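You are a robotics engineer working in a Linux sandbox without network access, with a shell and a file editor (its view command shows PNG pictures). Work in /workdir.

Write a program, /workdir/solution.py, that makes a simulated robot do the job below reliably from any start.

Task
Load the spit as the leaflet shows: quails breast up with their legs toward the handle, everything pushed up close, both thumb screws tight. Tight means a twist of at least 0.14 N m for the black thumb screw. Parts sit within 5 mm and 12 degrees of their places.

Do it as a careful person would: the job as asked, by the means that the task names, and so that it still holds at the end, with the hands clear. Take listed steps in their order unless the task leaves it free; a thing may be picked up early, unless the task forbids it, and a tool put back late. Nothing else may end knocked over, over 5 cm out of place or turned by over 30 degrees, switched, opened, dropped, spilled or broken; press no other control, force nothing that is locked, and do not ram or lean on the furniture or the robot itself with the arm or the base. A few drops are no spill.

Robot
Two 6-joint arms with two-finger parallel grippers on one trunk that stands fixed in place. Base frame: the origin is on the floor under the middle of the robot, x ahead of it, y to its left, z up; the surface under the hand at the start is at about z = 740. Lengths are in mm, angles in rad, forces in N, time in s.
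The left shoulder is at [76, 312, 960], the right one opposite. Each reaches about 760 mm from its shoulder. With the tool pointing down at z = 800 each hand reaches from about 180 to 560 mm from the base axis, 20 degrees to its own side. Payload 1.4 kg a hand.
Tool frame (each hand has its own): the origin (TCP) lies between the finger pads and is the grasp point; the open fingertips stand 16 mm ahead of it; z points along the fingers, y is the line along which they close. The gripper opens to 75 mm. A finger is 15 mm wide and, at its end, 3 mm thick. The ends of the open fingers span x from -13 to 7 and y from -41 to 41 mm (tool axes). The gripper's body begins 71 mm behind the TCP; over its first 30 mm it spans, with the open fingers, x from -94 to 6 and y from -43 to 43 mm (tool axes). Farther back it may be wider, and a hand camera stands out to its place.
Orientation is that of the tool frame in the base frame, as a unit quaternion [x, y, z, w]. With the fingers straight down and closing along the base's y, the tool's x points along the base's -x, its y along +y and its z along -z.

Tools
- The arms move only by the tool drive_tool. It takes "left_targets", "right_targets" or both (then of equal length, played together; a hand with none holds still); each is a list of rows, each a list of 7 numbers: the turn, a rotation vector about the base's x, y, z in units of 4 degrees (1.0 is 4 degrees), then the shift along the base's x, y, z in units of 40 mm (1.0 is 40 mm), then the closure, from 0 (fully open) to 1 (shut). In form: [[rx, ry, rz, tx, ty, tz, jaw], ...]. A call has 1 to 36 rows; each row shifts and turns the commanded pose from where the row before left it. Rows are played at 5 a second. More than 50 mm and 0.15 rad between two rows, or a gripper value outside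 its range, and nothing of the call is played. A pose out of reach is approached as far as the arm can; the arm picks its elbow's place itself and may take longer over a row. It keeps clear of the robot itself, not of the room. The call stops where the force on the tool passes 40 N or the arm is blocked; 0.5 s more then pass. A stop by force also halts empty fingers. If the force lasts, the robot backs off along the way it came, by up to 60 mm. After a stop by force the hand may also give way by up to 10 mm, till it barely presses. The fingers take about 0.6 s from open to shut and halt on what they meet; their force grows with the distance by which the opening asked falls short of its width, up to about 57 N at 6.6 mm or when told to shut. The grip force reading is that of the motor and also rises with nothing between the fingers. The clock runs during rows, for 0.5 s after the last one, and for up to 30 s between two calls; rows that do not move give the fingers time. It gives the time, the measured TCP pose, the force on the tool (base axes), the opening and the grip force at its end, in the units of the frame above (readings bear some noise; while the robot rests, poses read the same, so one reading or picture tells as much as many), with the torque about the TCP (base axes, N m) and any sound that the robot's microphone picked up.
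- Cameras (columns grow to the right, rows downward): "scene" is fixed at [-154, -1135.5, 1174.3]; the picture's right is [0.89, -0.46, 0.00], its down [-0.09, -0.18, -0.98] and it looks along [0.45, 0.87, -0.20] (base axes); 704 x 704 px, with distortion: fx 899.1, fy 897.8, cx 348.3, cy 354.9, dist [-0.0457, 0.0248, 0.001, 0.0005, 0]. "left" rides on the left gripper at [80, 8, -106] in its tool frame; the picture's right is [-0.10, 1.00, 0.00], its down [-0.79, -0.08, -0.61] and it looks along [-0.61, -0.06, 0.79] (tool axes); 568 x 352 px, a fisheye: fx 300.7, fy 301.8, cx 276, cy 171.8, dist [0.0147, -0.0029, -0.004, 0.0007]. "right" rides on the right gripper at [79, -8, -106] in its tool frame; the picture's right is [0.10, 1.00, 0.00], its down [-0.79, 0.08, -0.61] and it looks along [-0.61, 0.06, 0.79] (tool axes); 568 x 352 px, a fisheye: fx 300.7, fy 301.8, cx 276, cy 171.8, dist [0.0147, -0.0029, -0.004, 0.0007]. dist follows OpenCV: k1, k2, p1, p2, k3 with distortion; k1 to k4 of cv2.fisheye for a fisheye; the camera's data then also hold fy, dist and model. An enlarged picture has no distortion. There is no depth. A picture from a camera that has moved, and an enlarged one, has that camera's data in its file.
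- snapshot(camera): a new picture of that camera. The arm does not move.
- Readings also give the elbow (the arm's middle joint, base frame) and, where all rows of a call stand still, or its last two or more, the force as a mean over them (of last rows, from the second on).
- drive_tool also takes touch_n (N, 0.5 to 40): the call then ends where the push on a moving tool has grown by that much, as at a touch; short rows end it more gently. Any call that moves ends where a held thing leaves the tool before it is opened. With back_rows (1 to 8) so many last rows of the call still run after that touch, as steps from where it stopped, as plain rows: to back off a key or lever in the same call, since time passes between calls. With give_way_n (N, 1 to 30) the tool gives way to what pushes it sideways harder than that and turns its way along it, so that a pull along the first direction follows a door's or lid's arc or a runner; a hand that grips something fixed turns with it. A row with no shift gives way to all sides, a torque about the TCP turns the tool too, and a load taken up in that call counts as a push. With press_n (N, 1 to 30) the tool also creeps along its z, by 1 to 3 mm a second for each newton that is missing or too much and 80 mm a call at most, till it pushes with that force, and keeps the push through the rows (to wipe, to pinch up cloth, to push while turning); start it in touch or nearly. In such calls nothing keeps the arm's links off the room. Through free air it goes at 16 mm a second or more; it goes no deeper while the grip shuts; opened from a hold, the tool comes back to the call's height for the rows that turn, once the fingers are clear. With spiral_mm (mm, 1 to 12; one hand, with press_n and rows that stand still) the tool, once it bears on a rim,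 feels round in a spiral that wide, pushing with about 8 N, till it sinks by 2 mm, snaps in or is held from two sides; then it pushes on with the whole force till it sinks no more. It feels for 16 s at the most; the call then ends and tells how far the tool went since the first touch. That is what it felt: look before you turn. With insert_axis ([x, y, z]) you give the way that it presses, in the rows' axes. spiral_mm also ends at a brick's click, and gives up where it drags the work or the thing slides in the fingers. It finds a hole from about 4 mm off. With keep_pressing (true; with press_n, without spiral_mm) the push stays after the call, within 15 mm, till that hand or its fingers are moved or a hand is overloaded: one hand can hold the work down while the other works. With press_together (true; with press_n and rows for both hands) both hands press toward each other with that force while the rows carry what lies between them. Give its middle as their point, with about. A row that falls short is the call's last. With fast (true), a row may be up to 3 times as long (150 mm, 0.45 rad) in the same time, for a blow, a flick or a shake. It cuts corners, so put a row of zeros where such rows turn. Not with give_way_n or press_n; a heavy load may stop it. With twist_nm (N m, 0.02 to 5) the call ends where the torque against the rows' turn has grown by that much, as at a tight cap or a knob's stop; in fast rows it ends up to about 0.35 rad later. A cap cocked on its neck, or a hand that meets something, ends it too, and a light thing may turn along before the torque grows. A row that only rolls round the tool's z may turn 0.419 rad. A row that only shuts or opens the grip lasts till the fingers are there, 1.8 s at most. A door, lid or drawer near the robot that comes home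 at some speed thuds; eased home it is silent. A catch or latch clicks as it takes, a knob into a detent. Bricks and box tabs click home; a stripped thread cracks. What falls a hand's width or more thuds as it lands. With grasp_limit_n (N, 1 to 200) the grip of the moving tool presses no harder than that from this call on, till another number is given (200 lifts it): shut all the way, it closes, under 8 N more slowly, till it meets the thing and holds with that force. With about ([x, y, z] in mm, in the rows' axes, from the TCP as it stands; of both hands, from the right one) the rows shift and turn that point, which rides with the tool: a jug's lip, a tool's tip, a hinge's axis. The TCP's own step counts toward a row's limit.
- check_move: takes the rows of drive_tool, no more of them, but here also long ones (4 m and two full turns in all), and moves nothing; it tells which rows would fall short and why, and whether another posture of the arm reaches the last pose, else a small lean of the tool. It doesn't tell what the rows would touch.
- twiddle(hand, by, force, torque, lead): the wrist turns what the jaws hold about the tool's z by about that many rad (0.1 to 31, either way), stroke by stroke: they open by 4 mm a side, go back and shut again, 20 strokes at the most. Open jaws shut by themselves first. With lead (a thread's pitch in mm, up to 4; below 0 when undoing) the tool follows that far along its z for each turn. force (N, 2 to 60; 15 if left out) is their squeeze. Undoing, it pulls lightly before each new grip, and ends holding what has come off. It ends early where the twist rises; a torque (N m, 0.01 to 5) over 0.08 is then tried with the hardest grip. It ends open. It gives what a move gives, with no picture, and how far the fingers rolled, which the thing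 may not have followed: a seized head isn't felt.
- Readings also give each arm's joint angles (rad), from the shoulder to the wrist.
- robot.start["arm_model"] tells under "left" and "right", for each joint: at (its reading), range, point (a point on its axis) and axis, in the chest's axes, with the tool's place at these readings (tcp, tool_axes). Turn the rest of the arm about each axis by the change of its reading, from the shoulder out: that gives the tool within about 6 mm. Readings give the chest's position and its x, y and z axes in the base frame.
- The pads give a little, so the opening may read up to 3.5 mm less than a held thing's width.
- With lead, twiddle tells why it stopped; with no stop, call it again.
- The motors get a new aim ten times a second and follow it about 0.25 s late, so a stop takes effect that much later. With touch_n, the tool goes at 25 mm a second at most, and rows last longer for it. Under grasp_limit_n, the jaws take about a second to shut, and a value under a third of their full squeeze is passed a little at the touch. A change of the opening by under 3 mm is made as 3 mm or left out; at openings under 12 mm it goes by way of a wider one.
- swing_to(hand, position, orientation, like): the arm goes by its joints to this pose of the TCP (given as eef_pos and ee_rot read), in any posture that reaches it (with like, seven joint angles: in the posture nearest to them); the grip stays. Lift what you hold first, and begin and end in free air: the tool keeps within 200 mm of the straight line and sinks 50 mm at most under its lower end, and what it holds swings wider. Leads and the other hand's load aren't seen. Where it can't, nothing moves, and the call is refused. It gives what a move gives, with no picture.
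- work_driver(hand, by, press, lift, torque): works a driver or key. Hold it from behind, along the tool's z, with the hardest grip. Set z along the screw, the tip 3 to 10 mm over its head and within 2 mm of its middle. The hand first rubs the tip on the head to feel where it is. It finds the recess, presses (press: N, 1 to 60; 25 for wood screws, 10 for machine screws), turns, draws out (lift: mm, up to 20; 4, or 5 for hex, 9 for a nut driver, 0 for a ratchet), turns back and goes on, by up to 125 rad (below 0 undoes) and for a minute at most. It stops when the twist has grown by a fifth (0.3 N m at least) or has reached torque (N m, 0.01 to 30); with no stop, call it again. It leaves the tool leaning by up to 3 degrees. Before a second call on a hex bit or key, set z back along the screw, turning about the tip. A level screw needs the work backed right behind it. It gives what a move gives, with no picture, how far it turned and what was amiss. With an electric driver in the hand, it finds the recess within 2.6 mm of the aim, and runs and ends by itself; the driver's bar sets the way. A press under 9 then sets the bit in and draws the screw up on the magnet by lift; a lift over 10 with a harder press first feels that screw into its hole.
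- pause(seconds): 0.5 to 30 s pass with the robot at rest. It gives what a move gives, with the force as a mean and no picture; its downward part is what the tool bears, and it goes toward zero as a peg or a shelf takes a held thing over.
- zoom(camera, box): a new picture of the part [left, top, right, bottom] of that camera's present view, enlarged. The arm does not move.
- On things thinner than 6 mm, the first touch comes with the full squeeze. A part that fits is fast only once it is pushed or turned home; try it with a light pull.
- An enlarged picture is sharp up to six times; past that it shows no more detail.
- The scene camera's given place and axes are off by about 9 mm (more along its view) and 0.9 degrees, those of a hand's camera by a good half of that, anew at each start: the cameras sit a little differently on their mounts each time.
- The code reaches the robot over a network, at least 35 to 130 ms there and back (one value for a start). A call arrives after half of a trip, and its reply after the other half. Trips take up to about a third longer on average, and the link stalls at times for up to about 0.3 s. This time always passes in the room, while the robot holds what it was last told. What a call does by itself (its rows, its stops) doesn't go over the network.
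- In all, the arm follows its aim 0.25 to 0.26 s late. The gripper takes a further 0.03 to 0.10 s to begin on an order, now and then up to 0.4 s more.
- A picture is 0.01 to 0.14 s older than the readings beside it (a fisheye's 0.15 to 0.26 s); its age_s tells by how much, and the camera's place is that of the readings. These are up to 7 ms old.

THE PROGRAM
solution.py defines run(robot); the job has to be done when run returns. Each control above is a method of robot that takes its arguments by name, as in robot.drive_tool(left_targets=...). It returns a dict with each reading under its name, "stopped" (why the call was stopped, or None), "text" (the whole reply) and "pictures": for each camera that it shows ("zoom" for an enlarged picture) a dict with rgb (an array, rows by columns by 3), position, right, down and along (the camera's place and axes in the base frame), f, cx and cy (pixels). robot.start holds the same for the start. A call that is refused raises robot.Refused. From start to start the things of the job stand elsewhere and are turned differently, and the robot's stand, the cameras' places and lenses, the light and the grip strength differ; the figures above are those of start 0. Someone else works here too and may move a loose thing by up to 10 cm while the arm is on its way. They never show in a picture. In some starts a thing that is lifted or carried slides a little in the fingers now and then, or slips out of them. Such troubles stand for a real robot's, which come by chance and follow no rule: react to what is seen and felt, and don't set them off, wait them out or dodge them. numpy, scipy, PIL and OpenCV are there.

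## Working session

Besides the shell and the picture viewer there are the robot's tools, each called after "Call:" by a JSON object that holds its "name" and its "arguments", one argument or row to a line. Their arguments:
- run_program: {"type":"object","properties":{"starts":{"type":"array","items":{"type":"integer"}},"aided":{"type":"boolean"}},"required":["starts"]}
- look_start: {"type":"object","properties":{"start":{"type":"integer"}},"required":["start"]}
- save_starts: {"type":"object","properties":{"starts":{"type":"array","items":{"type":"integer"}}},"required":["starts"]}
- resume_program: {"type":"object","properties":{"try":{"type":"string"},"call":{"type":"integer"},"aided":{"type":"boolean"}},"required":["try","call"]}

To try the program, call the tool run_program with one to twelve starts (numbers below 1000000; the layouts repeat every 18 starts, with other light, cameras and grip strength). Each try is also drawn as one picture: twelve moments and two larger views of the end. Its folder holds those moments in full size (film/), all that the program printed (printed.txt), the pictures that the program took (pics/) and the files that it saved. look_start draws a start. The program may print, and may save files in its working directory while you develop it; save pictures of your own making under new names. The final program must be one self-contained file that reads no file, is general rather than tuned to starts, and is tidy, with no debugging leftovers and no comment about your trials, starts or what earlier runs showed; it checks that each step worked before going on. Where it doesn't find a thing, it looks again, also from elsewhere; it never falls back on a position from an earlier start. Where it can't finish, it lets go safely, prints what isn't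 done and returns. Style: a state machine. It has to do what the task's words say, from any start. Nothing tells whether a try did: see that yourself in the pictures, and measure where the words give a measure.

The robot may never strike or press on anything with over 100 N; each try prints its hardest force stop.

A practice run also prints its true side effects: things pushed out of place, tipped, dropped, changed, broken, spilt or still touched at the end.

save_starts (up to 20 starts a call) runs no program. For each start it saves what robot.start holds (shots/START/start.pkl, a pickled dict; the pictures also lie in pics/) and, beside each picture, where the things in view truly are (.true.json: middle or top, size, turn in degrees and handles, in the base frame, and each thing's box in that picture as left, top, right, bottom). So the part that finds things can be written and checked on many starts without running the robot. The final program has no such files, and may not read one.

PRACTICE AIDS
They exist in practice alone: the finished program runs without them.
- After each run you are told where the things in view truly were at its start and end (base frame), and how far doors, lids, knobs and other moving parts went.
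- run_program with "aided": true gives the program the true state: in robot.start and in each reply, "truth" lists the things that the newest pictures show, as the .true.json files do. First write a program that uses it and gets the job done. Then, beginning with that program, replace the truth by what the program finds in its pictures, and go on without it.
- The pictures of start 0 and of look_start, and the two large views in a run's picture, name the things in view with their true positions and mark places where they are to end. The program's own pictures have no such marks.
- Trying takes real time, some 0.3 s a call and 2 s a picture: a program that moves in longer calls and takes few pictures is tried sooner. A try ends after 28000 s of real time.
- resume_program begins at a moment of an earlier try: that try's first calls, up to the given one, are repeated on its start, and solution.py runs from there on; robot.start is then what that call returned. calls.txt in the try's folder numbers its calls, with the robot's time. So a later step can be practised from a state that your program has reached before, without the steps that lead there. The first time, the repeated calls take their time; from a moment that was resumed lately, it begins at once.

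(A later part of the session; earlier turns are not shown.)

Call:
{"name": "run_program", "arguments": {
  "starts": [5,14,7,1,0,2,4,13,17,11],
  "aided": true
}}

```text
start 5: the program ran to its end; ended at 1206 s after 738 calls; force stops 0; side effects: qs handle is still touched; picture: runs/045_start5/film.png
truly, at the start (base frame, mm): brass spit bearing middle [366.0, 430.0, 755.0], turned 179.0 degrees; end fork middle [300.0, 4.0, 756.0], turned -139.0 degrees; raw quail middle [346.0, -128.0, 771.0], turned -87.0 degrees; double fork middle [552.0, -114.0, 751.0], turned 11.0 degrees; raw quail middle [343.0, -254.0, 771.0], turned -96.0 degrees; double fork middle [489.0, 119.0, 751.0], turned 148.0 degrees; raw quail middle [341.0, -380.0, 771.0], turned -88.0 degrees; end fork middle [461.0, 215.0, 756.0], turned -9.0 degrees; wooden spit handle middle [491.0, -357.0, 753.0], turned 171.0 degrees; black thumb screw middle [651.0, 148.0, 753.0], turned 60.0 degrees; black thumb screw middle [322.0, 116.0, 752.0], turned 60.0 degrees; steel quail tray middle [343.0, -253.0, 747.0], turned -91.0 degrees; thumb screw holder middle [340.0, 315.0, 749.0], turned -90.0 degrees
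truly, at the end (base frame, mm): brass spit bearing middle [914.0, -19.0, 756.0], turned 119.0 degrees; end fork middle [300.0, 4.0, 756.0], turned -139.0 degrees; raw quail middle [346.0, -128.0, 771.0], turned -87.0 degrees; double fork middle [552.0, -114.0, 751.0], turned 11.0 degrees; raw quail middle [343.0, -254.0, 771.0], turned -96.0 degrees; double fork middle [489.0, 119.0, 751.0], turned 148.0 degrees; raw quail middle [341.0, -380.0, 771.0], turned -88.0 degrees; end fork middle [461.0, 215.0, 756.0], turned -9.0 degrees; wooden spit handle middle [149.0, -496.0, 984.0], turned 154.0 degrees; black thumb screw middle [651.0, 148.0, 753.0], turned 60.0 degrees; black thumb screw middle [322.0, 116.0, 752.0], turned 60.0 degrees; thumb screw holder middle [340.0, 315.0, 749.0], turned -90.0 degrees; steel quail tray middle [343.0, -253.0, 747.0], turned -91.0 degrees
loaded 0 screws 0

start 14: the program ran to its end; ended at 709 s after 458 calls; force stops 0; side effects: qs roller is still touched; picture: runs/045_start14/film.png
truly, at the start (base frame, mm): brass spit bearing middle [490.0, 141.0, 755.0], turned 12.0 degrees; end fork middle [505.0, 480.0, 756.0], turned 143.0 degrees; raw quail middle [418.0, -193.0, 771.0], turned -68.0 degrees; double fork middle [400.0, 87.0, 751.0], turned -53.0 degrees; raw quail middle [455.0, -313.0, 771.0], turned -77.0 degrees; double fork middle [635.0, 104.0, 751.0], turned -159.0 degrees; raw quail middle [494.0, -433.0, 771.0], turned -69.0 degrees; end fork middle [623.0, 27.0, 756.0], turned 118.0 degrees; wooden spit handle middle [696.0, -381.0, 753.0], turned 57.0 degrees; black thumb screw middle [384.0, 417.0, 753.0], turned -171.0 degrees; black thumb screw middle [498.0, 193.0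, 753.0], turned 154.0 degrees; thumb screw holder middle [390.0, 315.0, 749.0], turned -90.0 degrees; steel quail tray middle [455.0, -312.0, 747.0], turned -72.0 degrees
truly, at the end (base frame, mm): brass spit bearing middle [133.0, 501.0, 989.0], turned 117.0 degrees; end fork middle [505.0, 480.0, 756.0], turned 143.0 degrees; raw quail middle [417.0, -193.0, 771.0], turned -69.0 degrees; double fork middle [400.0, 87.0, 751.0], turned -53.0 degrees; raw quail middle [452.0, -315.0, 771.0], turned -73.0 degrees; double fork middle [635.0, 104.0, 751.0], turned -159.0 degrees; raw quail middle [494.0, -433.0, 771.0], turned -69.0 degrees; end fork middle [623.0, 27.0, 756.0], turned 118.0 degrees; wooden spit handle middle [480.0, -260.0, 757.0], turned -72.0 degrees; black thumb screw middle [384.0, 417.0, 753.0], turned -171.0 degrees; black thumb screw middle [498.0, 193.0, 753.0], turned 154.0 degrees; thumb screw holder middle [390.0, 315.0, 749.0], turned -90.0 degrees; steel quail tray middle [455.0, -312.0, 747.0], turned -72.0 degrees
loaded 0 screws 0

start 7: the program ran to its end; ended at 719 s after 545 calls; force stops 0; side effects: qs quail2 broken; qs quail2 is still touched; picture: runs/045_start7/film.png
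truly, at the start (base frame, mm): brass spit bearing middle [317.0, 133.0, 755.0], turned 93.0 degrees; end fork middle [437.0, 362.0, 756.0], turned -148.0 degrees; raw quail middle [431.0, -86.0, 771.0], turned -98.0 degrees; double fork middle [468.0, 145.0, 751.0], turned 27.0 degrees; raw quail middle [403.0, -209.0, 771.0], turned -107.0 degrees; double fork middle [480.0, 255.0, 751.0], turned 45.0 degrees; raw quail middle [377.0, -332.0, 771.0], turned -99.0 degrees; end fork middle [381.0, 249.0, 756.0], turned 104.0 degrees; wooden spit handle middle [598.0, -269.0, 753.0], turned -108.0 degrees; black thumb screw middle [432.0, 607.0, 753.0], turned -170.0 degrees; black thumb screw middle [464.0, 458.0, 753.0], turned 104.0 degrees; thumb screw holder middle [340.0, 415.0, 749.0], turned -90.0 degrees; steel quail tray middle [404.0, -208.0, 747.0], turned -102.0 degrees
truly, at the end (base frame, mm): brass spit bearing middle [317.0, 133.0, 755.0], turned 93.0 degrees; end fork middle [437.0, 362.0, 756.0], turned -148.0 degrees; raw quail middle [431.0, -86.0, 771.0], turned -98.0 degrees; double fork middle [468.0, 145.0, 751.0], turned 27.0 degrees; raw quail middle [403.0, -209.0, 771.0], turned -107.0 degrees; double fork middle [480.0, 255.0, 751.0], turned 45.0 degrees; raw quail middle [369.0, -328.0, 827.0], turned -88.0 degrees; end fork middle [381.0, 249.0, 756.0], turned 104.0 degrees; wooden spit handle middle [598.0, -269.0, 753.0], turned -108.0 degrees; black thumb screw middle [432.0, 607.0, 753.0], turned -170.0 degrees; black thumb screw middle [464.0, 458.0, 753.0], turned 104.0 degrees; steel quail tray middle [404.0, -208.0, 747.0], turned -102.0 degrees; thumb screw holder middle [340.0, 415.0, 749.0], turned -90.0 degrees
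lf.world, self.world, takes, arm.held, self.mounts_for(arm.held.name))[1])
                       ~~~~~~~~~~~~~^^^^^^^^^^^^^^^^^^^^^^^^^^^^^^^^^^^^^^^^^^^^^^^^^^^^^^^^^^^^^^^^^^^^^^^^^
  File "solution.py", line 2604, in g
    t0=time.time(); r=f(*a,**k); after(r,time.time()-t0,*a,**k); return r
                      ~^^^^^^^^
  File "solution.py", line 1452, in plan_transfer
    raise Trouble("there is no place to lay the %s" % thing.name)
<run_path>.Trouble: there is no place to lay the quail

loaded 0 screws 0

start 1: the program ran to its end; ended at 567 s after 389 calls; force stops 0; side effects: qs quail2 broken; picture: runs/045_start1/film.png
truly, at the start (base frame, mm): brass spit bearing middle [350.0, 442.0, 755.0], turned 164.0 degrees; end fork middle [316.0, 356.0, 756.0], turned 84.0 degrees; raw quail middle [355.0, -137.0, 771.0], turned -89.0 degrees; double fork middle [453.0, 172.0, 751.0], turned -38.0 degrees; raw quail middle [347.0, -263.0, 771.0], turned -98.0 degrees; double fork middle [385.0, 35.0, 751.0], turned 143.0 degrees; raw quail middle [340.0, -388.0, 771.0], turned -90.0 degrees; end fork middle [412.0, 361.0, 756.0], turned 145.0 degrees; wooden spit handle middle [591.0, -343.0, 753.0], turned 131.0 degrees; black thumb screw middle [276.0, 205.0, 757.0], turned -157.0 degrees; black thumb screw middle [255.0, -1.0, 749.0], turned -138.0 degrees; steel quail tray middle [347.0, -262.0, 747.0], turned -93.0 degrees; thumb screw holder middle [312.0, 189.0, 749.0], turned -98.0 degrees
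truly, at the end (base frame, mm): brass spit bearing middle [350.0, 442.0, 755.0], turned 164.0 degrees; end fork middle [316.0, 356.0, 756.0], turned 84.0 degrees; raw quail middle [355.0, -137.0, 771.0], turned -89.0 degrees; double fork middle [453.0, 172.0, 751.0], turned -38.0 degrees; raw quail middle [347.0, -263.0, 771.0], turned -98.0 degrees; double fork middle [385.0, 35.0, 751.0], turned 143.0 degrees; raw quail middle [333.0, -361.0, 771.0], turned -94.0 degrees; end fork middle [412.0, 361.0, 756.0], turned 145.0 degrees; wooden spit handle middle [591.0, -343.0, 753.0], turned 131.0 degrees; black thumb screw middle [276.0, 205.0, 757.0], turned -157.0 degrees; black thumb screw middle [255.0, -1.0, 749.0], turned -138.0 degrees; steel quail tray middle [347.0, -262.0, 747.0], turned -93.0 degrees; thumb screw holder middle [312.0, 189.0, 749.0], turned -98.0 degrees
loaded 0 screws 0

start 0: the program ran to its end; ended at 759 s after 454 calls; force stops 0; side effects: none; picture: runs/045_start0/film.png
truly, at the start (base frame, mm): brass spit bearing middle [511.0, 169.0, 755.0], turned 16.0 degrees; end fork middle [451.0, 513.0, 756.0], turned 167.0 degrees; raw quail middle [371.0, 22.0, 771.0], turned -87.0 degrees; double fork middle [498.0, 107.0, 751.0], turned -167.0 degrees; raw quail middle [367.0, -104.0, 771.0], turned -96.0 degrees; double fork middle [611.0, 239.0, 751.0], turned 86.0 degrees; raw quail middle [365.0, -230.0, 771.0], turned -88.0 degrees; end fork middle [319.0, 260.0, 756.0], turned 17.0 degrees; wooden spit handle middle [510.0, -325.0, 753.0], turned 177.0 degrees; black thumb screw middle [380.0, 168.0, 753.0], turned 109.0 degrees; black thumb screw middle [410.0, 574.0, 753.0], turned 107.0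 degrees; thumb screw holder middle [340.0, 415.0, 749.0], turned -90.0 degrees; steel quail tray middle [368.0, -103.0, 747.0], turned -91.0 degrees
truly, at the end (base frame, mm): brass spit bearing middle [540.0, 328.0, 819.0], turned -90.0 degrees; end fork middle [540.0, -11.0, 824.0], turned 90.0 degrees; raw quail middle [371.0, 22.0, 771.0], turned -87.0 degrees; double fork middle [498.0, 107.0, 751.0], turned -167.0 degrees; raw quail middle [367.0, -104.0, 771.0], turned -96.0 degrees; double fork middle [611.0, 239.0, 751.0], turned 86.0 degrees; raw quail middle [365.0, -230.0, 771.0], turned -88.0 degrees; end fork middle [540.0, 287.0, 824.0], turned -90.0 degrees; wooden spit handle middle [539.0, -90.0, 819.0], turned -91.0 degrees; black thumb screw middle [380.0, 168.0, 753.0], turned 109.0 degrees; black thumb screw middle [410.0, 574.0, 753.0], turned 107.0 degrees; leaflet middle [703.0, -62.0, 873.0], turned -88.0 degrees; steel quail tray middle [368.0, -103.0, 747.0], turned -91.0 degrees; thumb screw holder middle [340.0, 415.0, 749.0], turned -90.0 degrees
Trouble in state inspect: the end fork is not seen on the rod
Trouble in state inspect: the end fork is not seen on the rod
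Trouble in state inspect: the end fork is not seen on the rod
Trouble in state inspect: the end fork is not seen on the rod
Trouble in state inspect: the end fork is not seen on the rod
Trouble in state inspect: the end fork is not seen on the rod
cut off
loaded 3 screws 0

start 2: the program ran to its end; ended at 1428 s after 927 calls; force stops 0; side effects: none; picture: runs/045_start2/film.png
truly, at the start (base frame, mm): brass spit bearing middle [452.0, 380.0, 755.0], turned 149.0 degrees; end fork middle [557.0, 70.0, 756.0], turned -85.0 degrees; raw quail middle [389.0, -39.0, 771.0], turned -85.0 degrees; double fork middle [542.0, 157.0, 751.0], turned 26.0 degrees; raw quail middle [390.0, -165.0, 771.0], turned -94.0 degrees; double fork middle [525.0, -54.0, 751.0], turned -31.0 degrees; raw quail middle [392.0, -291.0, 771.0], turned -86.0 degrees; end fork middle [693.0, 451.0, 756.0], turned 79.0 degrees; wooden spit handle middle [592.0, -299.0, 753.0], turned -84.0 degrees; black thumb screw middle [358.0, 119.0, 753.0], turned 114.0 degrees; black thumb screw middle [491.0, 222.0, 749.0], turned -22.0 degrees; thumb screw holder middle [390.0, 365.0, 749.0], turned -90.0 degrees; steel quail tray middle [390.0, -164.0, 747.0], turned -89.0 degrees
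truly, at the end (base frame, mm): brass spit bearing middle [590.0, 148.0, 819.0], turned 88.0 degrees; end fork middle [557.0, 70.0, 756.0], turned -85.0 degrees; raw quail middle [389.0, -39.0, 771.0], turned -85.0 degrees; double fork middle [542.0, 157.0, 751.0], turned 26.0 degrees; raw quail middle [390.0, -165.0, 771.0], turned -94.0 degrees; double fork middle [525.0, -54.0, 751.0], turned -31.0 degrees; raw quail middle [392.0, -291.0, 771.0], turned -86.0 degrees; end fork middle [693.0, 451.0, 756.0], turned 79.0 degrees; wooden spit handle middle [592.0, -299.0, 753.0], turned -84.0 degrees; black thumb screw middle [358.0, 119.0, 753.0], turned 114.0 degrees; black thumb screw middle [491.0, 222.0, 749.0], turned -22.0 degrees; thumb screw holder middle [390.0, 365.0, 749.0], turned -90.0 degrees
Trouble in state inspect: the bearing is not seen on the rod
Trouble in state search: not found: bearing
Trouble in state search: not found: bearing
Trouble in state search: not found: bearing
Trouble in state search: not found: bearing
Trouble in state search: the left hand finds no place to look from
cut off
loaded 0 screws 0

start 4: the program ran to its end; ended at 1618 s after 984 calls; force stops 0; side effects: none; picture: runs/045_start4/film.png
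truly, at the start (base frame, mm): brass spit bearing middle [522.0, 335.0, 755.0], turned 71.0 degrees; end fork middle [586.0, 396.0, 756.0], turned -109.0 degrees; raw quail middle [451.0, -35.0, 771.0], turned -89.0 degrees; double fork middle [541.0, 231.0, 751.0], turned -177.0 degrees; raw quail middle [444.0, -161.0, 771.0], turned -98.0 degrees; double fork middle [316.0, 176.0, 751.0], turned -25.0 degrees; raw quail middle [439.0, -287.0, 771.0], turned -90.0 degrees; end fork middle [415.0, 335.0, 756.0], turned -60.0 degrees; wooden spit handle middle [321.0, -194.0, 753.0], turned 103.0 degrees; black thumb screw middle [429.0, 183.0, 749.0], turned -7.0 degrees; black thumb screw middle [322.0, 373.0, 753.0], turned -62.0 degrees; thumb screw holder middle [290.0, 465.0, 749.0], turned -90.0 degrees; steel quail tray middle [445.0, -160.0, 747.0], turned -93.0 degrees
truly, at the end (base frame, mm): brass spit bearing middle [491.0, 378.0, 819.0], turned -90.0 degrees; end fork middle [490.0, 39.0, 824.0], turned 89.0 degrees; raw quail middle [451.0, -35.0, 771.0], turned -89.0 degrees; double fork middle [541.0, 231.0, 751.0], turned -177.0 degrees; raw quail middle [444.0, -161.0, 771.0], turned -98.0 degrees; double fork middle [316.0, 176.0, 751.0], turned -25.0 degrees; raw quail middle [439.0, -287.0, 771.0], turned -90.0 degrees; end fork middle [489.0, 336.0, 824.0], turned -94.0 degrees; wooden spit handle middle [489.0, -40.0, 819.0], turned -90.0 degrees; black thumb screw middle [490.0, 354.0, 852.0], turned -89.0 degrees; black thumb screw middle [594.0, -43.0, 752.0], turned -129.0 degrees; steel quail tray middle [445.0, -160.0, 747.0], turned -93.0 degrees; leaflet middle [761.0, 87.0, 873.0], turned -107.0 degrees; thumb screw holder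 middle [290.0, 465.0, 749.0], turned -90.0 degrees
Trouble in state inspect: the end fork is not seen on the rod
Trouble in state turn_screw: the screw does not stand in its boss
Trouble in state fetch: the fingers did not get hold of the screw
Trouble in state fetch: the screw is not where it was
cut off
loaded 4 screws 1

start 13: the program ran to its end; ended at 1573 s after 939 calls; force stops 0; side effects: none; picture: runs/045_start13/film.png
truly, at the start (base frame, mm): brass spit bearing middle [421.0, 322.0, 755.0], turned 66.0 degrees; end fork middle [570.0, 466.0, 756.0], turned 5.0 degrees; raw quail middle [449.0, 18.0, 771.0], turned -85.0 degrees; double fork middle [471.0, 243.0, 751.0], turned -90.0 degrees; raw quail middle [450.0, -108.0, 771.0], turned -94.0 degrees; double fork middle [625.0, 145.0, 751.0], turned 59.0 degrees; raw quail middle [452.0, -234.0, 771.0], turned -86.0 degrees; end fork middle [417.0, 509.0, 756.0], turned -174.0 degrees; wooden spit handle middle [429.0, -375.0, 753.0], turned -20.0 degrees; black thumb screw middle [322.0, 503.0, 753.0], turned -58.0 degrees; black thumb screw middle [383.0, 213.0, 753.0], turned 180.0 degrees; thumb screw holder middle [390.0, 415.0, 749.0], turned -90.0 degrees; steel quail tray middle [450.0, -107.0, 747.0], turned -89.0 degrees
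truly, at the end (base frame, mm): brass spit bearing middle [590.0, 328.0, 819.0], turned 88.0 degrees; end fork middle [570.0, 466.0, 756.0], turned 5.0 degrees; raw quail middle [449.0, 18.0, 771.0], turned -85.0 degrees; double fork middle [471.0, 243.0, 751.0], turned -90.0 degrees; raw quail middle [450.0, -108.0, 771.0], turned -94.0 degrees; double fork middle [625.0, 145.0, 751.0], turned 59.0 degrees; raw quail middle [452.0, -234.0, 771.0], turned -86.0 degrees; end fork middle [589.0, 119.0, 824.0], turned -94.0 degrees; wooden spit handle middle [429.0, -375.0, 753.0], turned -20.0 degrees; black thumb screw middle [322.0, 503.0, 753.0], turned -58.0 degrees; black thumb screw middle [383.0, 213.0, 753.0], turned 180.0 degrees; steel quail tray middle [450.0, -107.0, 747.0], turned -89.0 degrees; thumb screw holder middle [390.0, 415.0, 749.0], turned -90.0 degrees; leaflet middle [879.0, 206.0, 873.0], turned -89.0 degrees
Trouble in state clear: the double fork is not where it was
Trouble in state inspect: the end fork is not seen on the rod
Trouble in state search: not found: end fork
Trouble in state search: not found: end fork
Trouble in state search: not found: end fork
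Trouble in state search: not found: end fork
cut off
loaded 1 screws 0

start 17: the program ran to its end; ended at 1633 s after 943 calls; force stops 0; side effects: none; picture: runs/045_start17/film.png
truly, at the start (base frame, mm): brass spit bearing middle [509.0, 253.0, 755.0], turned -152.0 degrees; end fork middle [592.0, 327.0, 756.0], turned 14.0 degrees; raw quail middle [426.0, -194.0, 771.0], turned -80.0 degrees; double fork middle [673.0, 79.0, 751.0], turned 180.0 degrees; raw quail middle [438.0, -319.0, 771.0], turned -89.0 degrees; double fork middle [428.0, 58.0, 751.0], turned 31.0 degrees; raw quail middle [452.0, -444.0, 771.0], turned -81.0 degrees; end fork middle [619.0, -15.0, 756.0], turned -43.0 degrees; wooden spit handle middle [634.0, -146.0, 753.0], turned 101.0 degrees; black thumb screw middle [421.0, 379.0, 753.0], turned 164.0 degrees; black thumb screw middle [404.0, 270.0, 769.0], turned 130.0 degrees; steel quail tray middle [438.0, -318.0, 747.0], turned -84.0 degrees; thumb screw holder middle [407.0, 242.0, 749.0], turned -83.0 degrees
truly, at the end (base frame, mm): brass spit bearing middle [591.0, 178.0, 819.0], turned -90.0 degrees; end fork middle [592.0, 327.0, 756.0], turned 14.0 degrees; raw quail middle [426.0, -194.0, 771.0], turned -80.0 degrees; double fork middle [673.0, 79.0, 751.0], turned 180.0 degrees; raw quail middle [587.0, 97.0, 824.0], turned -95.0 degrees; double fork middle [590.0, 42.0, 820.0], turned -82.0 degrees; raw quail middle [582.0, -15.0, 825.0], turned -88.0 degrees; end fork middle [591.0, 137.0, 824.0], turned -90.0 degrees; wooden spit handle middle [404.0, -19.0, 753.0], turned -30.0 degrees; black thumb screw middle [421.0, 379.0, 753.0], turned 164.0 degrees; black thumb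 screw middle [404.0, 270.0, 769.0], turned 130.0 degrees; leaflet middle [865.0, 19.0, 873.0], turned -96.0 degrees; thumb screw holder middle [407.0, 242.0, 749.0], turned -83.0 degrees; steel quail tray middle [438.0, -318.0, 747.0], turned -84.0 degrees
Trouble in state fetch: the end fork is not where it was
cut off
loaded 4 screws 0

start 11: the program ran to its end; ended at 1397 s after 860 calls; force stops 0; side effects: none; picture: runs/045_start11/film.png
truly, at the start (base frame, mm): brass spit bearing middle [441.0, 413.0, 755.0], turned -8.0 degrees; end fork middle [434.0, 40.0, 756.0], turned -154.0 degrees; raw quail middle [383.0, -126.0, 771.0], turned -83.0 degrees; double fork middle [631.0, 108.0, 751.0], turned -79.0 degrees; raw quail middle [388.0, -252.0, 771.0], turned -92.0 degrees; double fork middle [552.0, 243.0, 751.0], turned -135.0 degrees; raw quail middle [395.0, -378.0, 771.0], turned -84.0 degrees; end fork middle [617.0, 490.0, 756.0], turned -10.0 degrees; wooden spit handle middle [499.0, -347.0, 753.0], turned 94.0 degrees; black thumb screw middle [408.0, 179.0, 749.0], turned 35.0 degrees; black thumb screw middle [338.0, 79.0, 753.0], turned 39.0 degrees; thumb screw holder middle [340.0, 365.0, 749.0], turned -90.0 degrees; steel quail tray middle [389.0, -251.0, 747.0], turned -87.0 degrees
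truly, at the end (base frame, mm): brass spit bearing middle [540.0, 278.0, 819.0], turned 90.0 degrees; end fork middle [540.0, 237.0, 824.0], turned -90.0 degrees; raw quail middle [383.0, -126.0, 771.0], turned -83.0 degrees; double fork middle [540.0, 142.0, 820.0], turned -98.0 degrees; raw quail middle [550.0, 79.0, 824.0], turned -90.0 degrees; double fork middle [464.0, 243.0, 751.0], turned -135.0 degrees; raw quail middle [544.0, 197.0, 824.0], turned -86.0 degrees; end fork middle [617.0, 490.0, 756.0], turned -10.0 degrees; wooden spit handle middle [499.0, -347.0, 753.0], turned 94.0 degrees; black thumb screw middle [408.0, 179.0, 749.0], turned 35.0 degrees; black thumb screw middle [338.0, 79.0, 753.0], turned 39.0 degrees; thumb screw holder middle [340.0, 365.0, 749.0], turned -90.0 degrees; steel quail tray middle [389.0, -251.0, 747.0], turned -87.0 degrees
Giving up: too many tries to take the part along the rod
Not done: quail, double fork, quail, end fork, handle, thumb screw, thumb screw
loaded 4 screws 0
```

```bash
cd /workdir; for s in 7 1; do echo == $s; grep -n "profile\|test\|TROUBLE\|!!\|no grip\|quail [0-9.]* \[" runs/045_start$s/log.txt | grep -v "identify\|observe\|fit_at" | cut -d: -f2- | cut -c1-190; done
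```

```text
== 7
 110 quail 1.6424846767619574 [372.5 -333.2 765.6] right -1
 132 profile -36 -16 [-35.8 -0.1 -16.6] 51.3
 136   settle miss 1.7 r[0.3 -0.1 -0.2] d[0.7 -0.4 1.3] quail_test
 139 profile -30 -16 [-29.9 0.7 -14.7] 52.7
 146 profile -24 -16 [-24.0 0.5 -17.1] 54.4
 153 profile -18 -16 [-17.5 -0.8 -16.5] 55.4
 161 profile -12 -16 [-12.1 0.7 -15.8] 55.4
 167 profile -6 -16 [-6.1 -0.6 -16.4] 56.3
 173 profile 0 -16 [0.2 -0.1 -15.9] 55.4
 181 profile 6 -16 [6.3 -0.3 -15.3] 54.1
 185   settle miss 1.5 r[0.2 -0.4 0.1] d[-0.2 -0.2 1.3] quail_test
 188 profile 12 -16 [12.2 -0.0 -14.7] 51.9
 195 profile 18 -16 [18.1 0.6 -15.7] 51.3
 202 profile 24 -16 [23.2 0.3 -15.7] 51.9
 206 profile 30 -16 [30.1 0.5 -15.6] 51.2
 211 profile 36 -16 [36.6 -0.4 -16.1] 51.9
 223 profile -36 2 [-35.9 -0.2 1.4] 44.5
 230 profile -30 2 [-29.6 0.2 1.6] 44.5
 235 profile -24 2 [-23.4 -0.6 2.3] 45.2
 239   settle miss 1.6 r[0.4 -0.0 0.1] d[-0.9 0.0 -1.2] quail_test
 242 profile -18 2 [-18.1 -0.9 0.8] 46.8
 248 profile -12 2 [-12.7 0.4 1.8] 48.5
 255 profile -6 2 [-6.4 -0.8 1.4] 50.8
 262 profile 0 2 [0.4 -0.6 2.6] 53.6
 269 profile 6 2 [6.0 0.5 2.0] 52.7
 275 profile 12 2 [12.1 -0.4 2.2] 53.6
 279 profile 18 2 [18.1 -0.4 1.8] 52.7
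 285 profile 24 2 [24.1 -0.4 2.3] 51.5
 289 profile 30 2 [30.3 0.0 2.1] 48.6
 293 profile 36 2 [36.1 0.2 2.2] 42.3
 303   take quail 0.78 [370.6 -334.4 766.6] y-96.5 r[0.1 -0.1 -0.7] d[2.6 0.6 -0.2] TRUE [374, -330, 771] y-96 t0
 309   took right quail 54.2 [-4.0 0.0 7.0] x[57.3 -0.0 0.0] z[0.0 0.0 -57.3]
 311   test -4 -9 0 16 closed 54.2 mine [370.1 -334.4 766.6] x[-6.3 -57.0 0.3] z[-0.3 0.4 57.3] TRUE [374, -331, 771] y-96 t0
 314   test -4 -9 0 16 lifted 54.2 mine [364.0 -334.7 805.7] x[-6.2 -57.0 0.5] z[0.8 0.4 57.3] TRUE [368, -331, 810] y-96 t1
 317   test -4 -9 0 16 pitch 0.5 54.2 mine [366.6 -336.6 806.9] x[-5.8 -50.3 26.7] z[3.5 26.5 50.7] TRUE [370, -333, 810] y-97 t27
 320   test -4 -9 0 16 pitch -0.5 54.2 mine [359.6 -330.9 802.0] x[-6.3 -50.4 -26.6] z[-1.2 -26.6 50.7] TRUE [364, -331, 807] y-97 t28
 323   test -4 -9 0 16 pitch 0.0 54.2 mine [359.5 -337.4 804.5] x[-6.6 -56.9 1.3] z[1.6 1.1 57.3] TRUE [363, -335, 809] y-97 t2
 336   test -4 -9 0 16 tail on tray 53.6 mine [362.0 -331.7 762.6] x[-5.9 -53.6 -19.3] z[-0.2 -19.4 53.9] TRUE [365, -328, 771] y-96 t2
 339   test -4 -9 0 16 up again 53.6 mine [362.4 -335.4 804.2] x[-6.1 -57.0 0.5] z[1.1 0.4 57.3] TRUE [366, -329, 811] y-96 t19
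 340   check_hold quail 0.36 [362.7 -339.1 803.5] y-97.6 r[-0.0 -0.5 -1.6] d[3.7 0.7 -0.7] TRUE [366, -329, 811] y-96 t19
 340   check_hold quail 0.55 [362.9 -332.5 805.1] y-96.1 r[-0.0 -40.5 -0.4] d[-4.2 0.2 1.1] TRUE [366, -329, 811] y-96 t19
 357   take quail 0.77 [371.3 -333.6 766.7] y-95.8 r[0.2 -0.1 -0.7] d[-0.2 0.7 -0.1] TRUE [374, -332, 771] y-96 t0
 360   took right quail 52.5 [-4.0 0.0 -1.0] x[57.3 -0.0 0.0] z[0.0 0.0 -57.3]
 362   test -4 -17 0 30 closed 49.8 mine [372.4 -333.5 766.7] x[-5.8 -57.0 -0.1] z[-0.6 -0.0 57.3] TRUE [375, -332, 771] y-96 t0
 365   test -4 -17 0 30 lifted 49.3 mine [369.6 -332.6 806.6] x[-5.7 -57.0 0.1] z[0.4 0.0 57.3] TRUE [372, -331, 810] y-96 t1
 368   test -4 -17 0 30 pitch 0.5 49.3 mine [370.4 -330.4 806.2] x[-5.0 -50.6 26.4] z[3.3 26.2 50.9] TRUE [374, -327, 809] y-96 t27
 371   test -4 -17 0 30 pitch -0.5 49.3 mine [365.7 -333.2 802.2] x[-5.5 -50.3 -26.8] z[-1.4 -26.8 50.6] TRUE [371, -334, 807] y-96 t28
 374   test -4 -17 0 30 pitch 0.0 49.3 mine [367.7 -335.5 805.8] x[-5.8 -57.0 0.5] z[0.8 0.5 57.3] TRUE [371, -334, 810] y-96 t1
 387   test -4 -17 0 30 tail on tray 49.3 mine [368.3 -331.9 761.6] x[-5.4 -53.5 -19.8] z[-1.1 -19.8 53.7] TRUE [371, -328, 771] y-96 t2
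 390   test -4 -17 0 30 up again 49.3 mine [368.8 -333.8 805.4] x[-5.8 -57.0 0.2] z[0.6 0.1 57.3] TRUE [372, -327, 813] y-96 t20
 391   check_hold quail 0.34 [369.2 -337.7 804.9] y-96.3 r[-0.1 -0.2 -0.5] d[3.8 0.8 -0.5] TRUE [372, -327, 813] y-96 t20
 391   check_hold quail 0.48 [367.7 -329.9 804.5] y-94.7 r[-0.5 -46.1 0.7] d[-6.9 -1.4 -1.5] TRUE [372, -327, 813] y-96 t20
 410   take quail 0.42 [372.7 -338.6 767.6] y-95.0 r[0.1 -0.0 -0.2] d[2.3 0.8 0.2] TRUE [375, -335, 771] y-94 t0
 416   took right quail 46.8 [5.0 0.0 4.0] x[57.3 -0.0 0.0] z[0.0 0.0 -57.3]
 418   test 5 -12 0 30 closed 46.6 mine [373.9 -338.9 767.7] x[-4.8 -57.1 -0.2] z[-0.6 -0.1 57.3] TRUE [375, -335, 771] y-94 t1
 421   test 5 -12 0 30 lifted 46.6 mine [371.1 -338.9 807.4] x[-4.8 -57.1 -0.1] z[0.1 -0.1 57.3] TRUE [373, -335, 811] y-94 t1
 424   test 5 -12 0 30 pitch 0.5 46.6 mine [373.2 -338.7 803.9] x[-4.3 -50.7 26.3] z[1.8 26.3 50.9] TRUE [375, -333, 805] y-94 t27
 427   test 5 -12 0 30 pitch -0.5 46.6 mine [368.6 -339.2 809.0] x[-4.8 -50.4 -26.9] z[-1.4 -26.9 50.6] TRUE [372, -337, 814] y-94 t28
 430   test 5 -12 0 30 pitch 0.0 46.6 mine [372.3 -341.1 806.6] x[-5.1 -57.1 0.3] z[-0.1 0.4 57.3] TRUE [374, -337, 810] y-94 t1
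 442   test 5 -12 0 30 tail on tray 46.6 mine [372.9 -335.1 765.9] x[-4.7 -53.2 -20.7] z[-1.8 -20.6 53.4] TRUE [375, -327, 771] y-93 t2
 445   test 5 -12 0 30 up again 45.7 mine [368.5 -339.1 805.8] x[-4.8 -57.1 0.0] z[0.5 -0.0 57.3] TRUE [370, -329, 807] y-90 t14
 446   check_hold quail 0.26 [367.0 -341.1 805.7] y-100.2 r[0.0 -0.3 -5.4] d[2.2 -1.3 -0.1] TRUE [370, -329, 807] y-90 t14
 446   check_hold quail 0.49 [368.7 -335.2 808.3] y-94.5 r[0.2 -40.0 0.4] d[-6.1 -0.2 -1.6] TRUE [370, -329, 807] y-90 t14
 465   take quail 0.54 [368.9 -326.4 764.7] y-89.4 r[-0.6 -0.0 0.5] d[-0.2 -1.5 -0.2] TRUE [373, -326, 771] y-90 t0
 468   took right quail 47.8 [-24.0 0.0 4.0] x[57.3 -0.0 0.0] z[0.0 0.0 -57.3]
 470   test -24 -12 0 30 closed 47.8 mine [370.1 -326.6 764.6] x[0.5 -57.3 -0.5] z[0.2 -0.5 57.3] TRUE [372, -326, 771] y-89 t0
 473   test -24 -12 0 30 lifted 47.8 mine [366.0 -327.0 804.7] x[0.5 -57.3 -0.4] z[1.3 -0.3 57.3] TRUE [369, -327, 810] y-89 t1
 476   test -24 -12 0 30 pitch 0.5 47.8 mine [367.0 -323.3 813.3] x[0.7 -51.1 25.9] z[0.7 25.9 51.1] TRUE [370, -320, 818] y-89 t27
 479   test -24 -12 0 30 pitch -0.5 47.8 mine [362.5 -321.3 791.6] x[-0.4 -50.3 -27.4] z[2.2 -27.4 50.3] TRUE [366, -324, 797] y-90 t28
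 482   test -24 -12 0 30 pitch 0.0 47.8 mine [365.3 -329.3 803.8] x[0.3 -57.3 0.1] z[1.5 0.1 57.3] TRUE [368, -329, 810] y-89 t1
 494   test -24 -12 0 30 tail on tray 47.6 mine [365.5 -323.5 758.0] x[0.3 -53.8 -19.7] z[1.7 -19.7 53.8] TRUE [369, -323, 771] y-89 t1
 497   test -24 -12 0 30 up again 47.6 mine [364.8 -328.4 803.5] x[0.4 -57.3 -0.0] z[1.6 -0.0 57.3] TRUE [368, -323, 815] y-89 t20
 498   check_hold quail 0.35 [358.1 -330.4 803.8] y-101.3 r[0.1 -0.4 -11.7] d[1.9 -6.7 0.1] TRUE [368, -323, 815] y-89 t20
 498   check_hold quail 0.47 [365.3 -322.3 806.5] y-89.3 r[0.3 -39.1 -0.0] d[-10.5 0.5 9.5] TRUE [368, -323, 815] y-89 t20
 516   take quail 0.58 [367.3 -334.2 765.4] y-89.3 r[-0.2 -0.1 0.4] d[1.7 -1.0 -0.3] TRUE [371, -332, 771] y-90 t0
 520   took right quail 49.0 [-1.8 0.0 0.7] x[52.8 0.0 -22.3] z[-22.3 0.0 -52.8]
 522   test -8 -14 0.4 30 closed 49.0 mine [366.2 -333.3 763.9] x[0.4 -57.3 -0.5] z[-0.1 -0.5 57.3] TRUE [369, -332, 771] y-88 t0
 525   test -8 -14 0.4 30 lifted 49.0 mine [365.3 -331.9 803.9] x[0.5 -57.3 -0.5] z[0.2 -0.5 57.3] TRUE [369, -330, 811] y-88 t0
 528   test -8 -14 0.4 30 pitch 0.5 49.0 mine [364.2 -333.8 802.3] x[0.5 -50.8 26.5] z[-0.1 26.5 50.8] TRUE [367, -328, 809] y-88 t28
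 528 TROUBLE Trouble a straight move leaves the reach of the right arm ['_run_module_as_main', '_run_code', '<module>', 'quail_test', 'glide', 'straight_path']
 531   test -8 -14 0.4 30 pitch 0.0 49.0 mine [364.2 -331.6 803.5] x[0.9 -57.3 -0.1] z[0.2 -0.1 57.3] TRUE [368, -330, 810] y-88 t0
 540   test -8 -14 0.4 30 tail on tray 49.0 mine [365.1 -332.3 759.0] x[0.6 -53.8 -19.6] z[0.5 -19.6 53.8] TRUE [369, -330, 771] y-88 t0
 543   test -8 -14 0.4 30 up again 49.0 mine [367.5 -334.5 804.1] x[0.7 -57.3 0.3] z[-0.0 0.3 57.3] TRUE [370, -329, 814] y-88 t20
 544   check_hold quail 0.27 [372.6 -336.7 803.1] y-77.7 r[4.5 -0.0 11.6] d[2.2 5.2 -1.0] TRUE [370, -329, 814] y-88 t20
 544   check_hold quail 0.52 [369.2 -332.6 809.6] y-89.8 r[-0.0 -46.0 -0.6] d[-6.6 1.7 5.4] TRUE [370, -329, 814] y-88 t20
 544 TROUBLE Trouble the right arm does not reach where it has to go ['_run_module_as_main', '_run_code', '<module>', 'quail_test', 'put_down', 'go']
 545 TROUBLE Trouble there is no place to lay the quail ['_run_module_as_main', '_run_code', '<module>', 'quail_test', 'free_hands', 'plan_transfer']
  File "solution.py", line 2725, in quail_test
    if state=='clear' and job.no in(7,1): quail_test(job,robot,30 if job.no==7 else 57); break
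  File "solution.py", line 2726, in quail_test
== 1
 110 quail 1.8555291818787363 [328.4 -388.4 765.4] right 1
 130 profile -36 -7 [-35.9 -0.8 -6.6] 48.7
 134   settle miss 1.5 r[0.2 0.5 -0.2] d[-1.0 -0.8 0.3] quail_test
 137 profile -30 -7 [-29.2 -1.1 -6.7] 50.6
 143 profile -24 -7 [-23.5 0.0 -6.4] 54.2
 148 profile -18 -7 [-17.7 -0.1 -7.7] 55.4
 157 profile -12 -7 [-11.3 0.7 -6.5] 56.2
 162 profile -6 -7 [-5.7 0.5 -6.7] 52.3
 168 profile 0 -7 [0.3 -0.0 -7.6] 55.0
 177 profile 6 -7 [6.6 0.1 -6.4] 52.6
 181   settle miss 1.9 r[0.2 0.4 0.0] d[-1.1 0.7 -1.3] quail_test
 184 profile 12 -7 [11.2 -1.2 -8.3] 53.3
 189 profile 18 -7 [17.7 0.4 -6.7] 49.2
 195   settle miss 1.8 r[0.2 0.6 0.1] d[-1.3 0.3 -0.2] quail_test
 198 profile 24 -7 [23.7 -1.5 -7.2] 46.1
 205 profile 30 -7 [30.6 -0.7 -7.1] 37.4
 211 profile 36 -7 [36.7 -0.1 -7.0] 0.0
 224 profile -36 12 [-36.0 0.2 11.5] 39.8
 229 profile -30 12 [-29.5 0.8 12.1] 42.0
 233 profile -24 12 [-24.9 -0.2 12.0] 44.4
 237 profile -18 12 [-17.5 -0.2 12.2] 47.0
 243 profile -12 12 [-11.6 0.0 11.3] 49.2
 248 profile -6 12 [-6.4 0.7 12.0] 51.6
 253 profile 0 12 [-0.2 0.7 12.0] 53.3
 262 profile 6 12 [6.3 -0.0 11.9] 52.8
 266 profile 12 12 [11.2 0.1 12.0] 53.5
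 270 profile 18 12 [18.7 0.4 12.2] 47.5
 276 profile 24 12 [24.6 -0.2 11.8] 43.2
 282 profile 30 12 [29.6 -0.5 12.2] 36.5
 288 profile 36 12 [35.7 0.0 12.1] 0.0
 298   take quail 0.73 [326.1 -363.3 767.3] y-95.5 r[0.0 -0.0 -0.4] d[-1.4 1.4 -0.2] TRUE [336, -364, 771] y-94 t0
 301   took right quail 54.0 [-4.0 0.0 7.0] x[-57.3 0.0 0.0] z[0.0 0.0 -57.3]
 303   test -4 -9 0 16 closed 53.8 mine [326.7 -363.4 766.3] x[-5.6 -57.0 0.5] z[-0.5 0.6 57.3] TRUE [336, -364, 771] y-95 t0
 306   test -4 -9 0 16 lifted 53.8 mine [323.8 -362.4 807.4] x[-5.6 -57.0 0.4] z[0.1 0.4 57.3] TRUE [334, -363, 811] y-95 t1
 309   test -4 -9 0 16 pitch 0.5 53.8 mine [325.9 -361.9 804.3] x[-5.0 -50.8 -26.1] z[-2.6 -26.0 51.0] TRUE [335, -364, 807] y-94 t28
 312   test -4 -9 0 16 pitch -0.5 53.8 mine [321.6 -362.4 810.2] x[-4.5 -50.2 27.2] z[3.1 27.0 50.4] TRUE [333, -362, 814] y-94 t27
 315   test -4 -9 0 16 pitch 0.0 53.8 mine [318.7 -357.9 805.2] x[-5.4 -57.0 -0.1] z[1.0 -0.2 57.3] TRUE [329, -359, 809] y-94 t2
 324   test -4 -9 0 16 tail on tray 53.8 mine [323.9 -362.0 763.1] x[-4.8 -54.2 -18.1] z[-1.5 -18.0 54.4] TRUE [333, -361, 771] y-94 t1
 327   test -4 -9 0 16 up again 53.8 mine [321.1 -364.5 805.5] x[-5.6 -57.0 1.2] z[1.0 1.1 57.3] TRUE [332, -361, 812] y-94 t19
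 328   check_hold quail 0.36 [320.0 -365.9 805.3] y-90.0 r[0.1 0.1 5.6] d[1.5 -1.0 -0.2] TRUE [332, -361, 812] y-94 t19
 328   check_hold quail 0.66 [321.0 -369.8 801.9] y-95.7 r[0.4 5.0 -0.5] d[3.4 0.5 -6.9] TRUE [332, -361, 812] y-94 t19
 346   take quail 0.70 [323.5 -360.7 767.1] y-94.7 r[-0.1 0.1 -0.5] d[-1.3 0.9 -0.8] TRUE [334, -361, 771] y-94 t0
 351 TROUBLE Missing the fingers did not get hold of the quail ['_run_module_as_main', '_run_code', '<module>', 'quail_test', 'take']
 363   take quail 0.27 [331.5 -361.3 768.5] y-95.6 r[0.1 0.1 4.9] d[-2.2 -0.4 0.0] TRUE [333, -361, 771] y-94 t0
 363 TROUBLE Missing the quail is not where it was ['_run_module_as_main', '_run_code', '<module>', 'quail_test', 'take']
 371 no grip -24 -12 0
 377 no grip -8 -14 0.4
```

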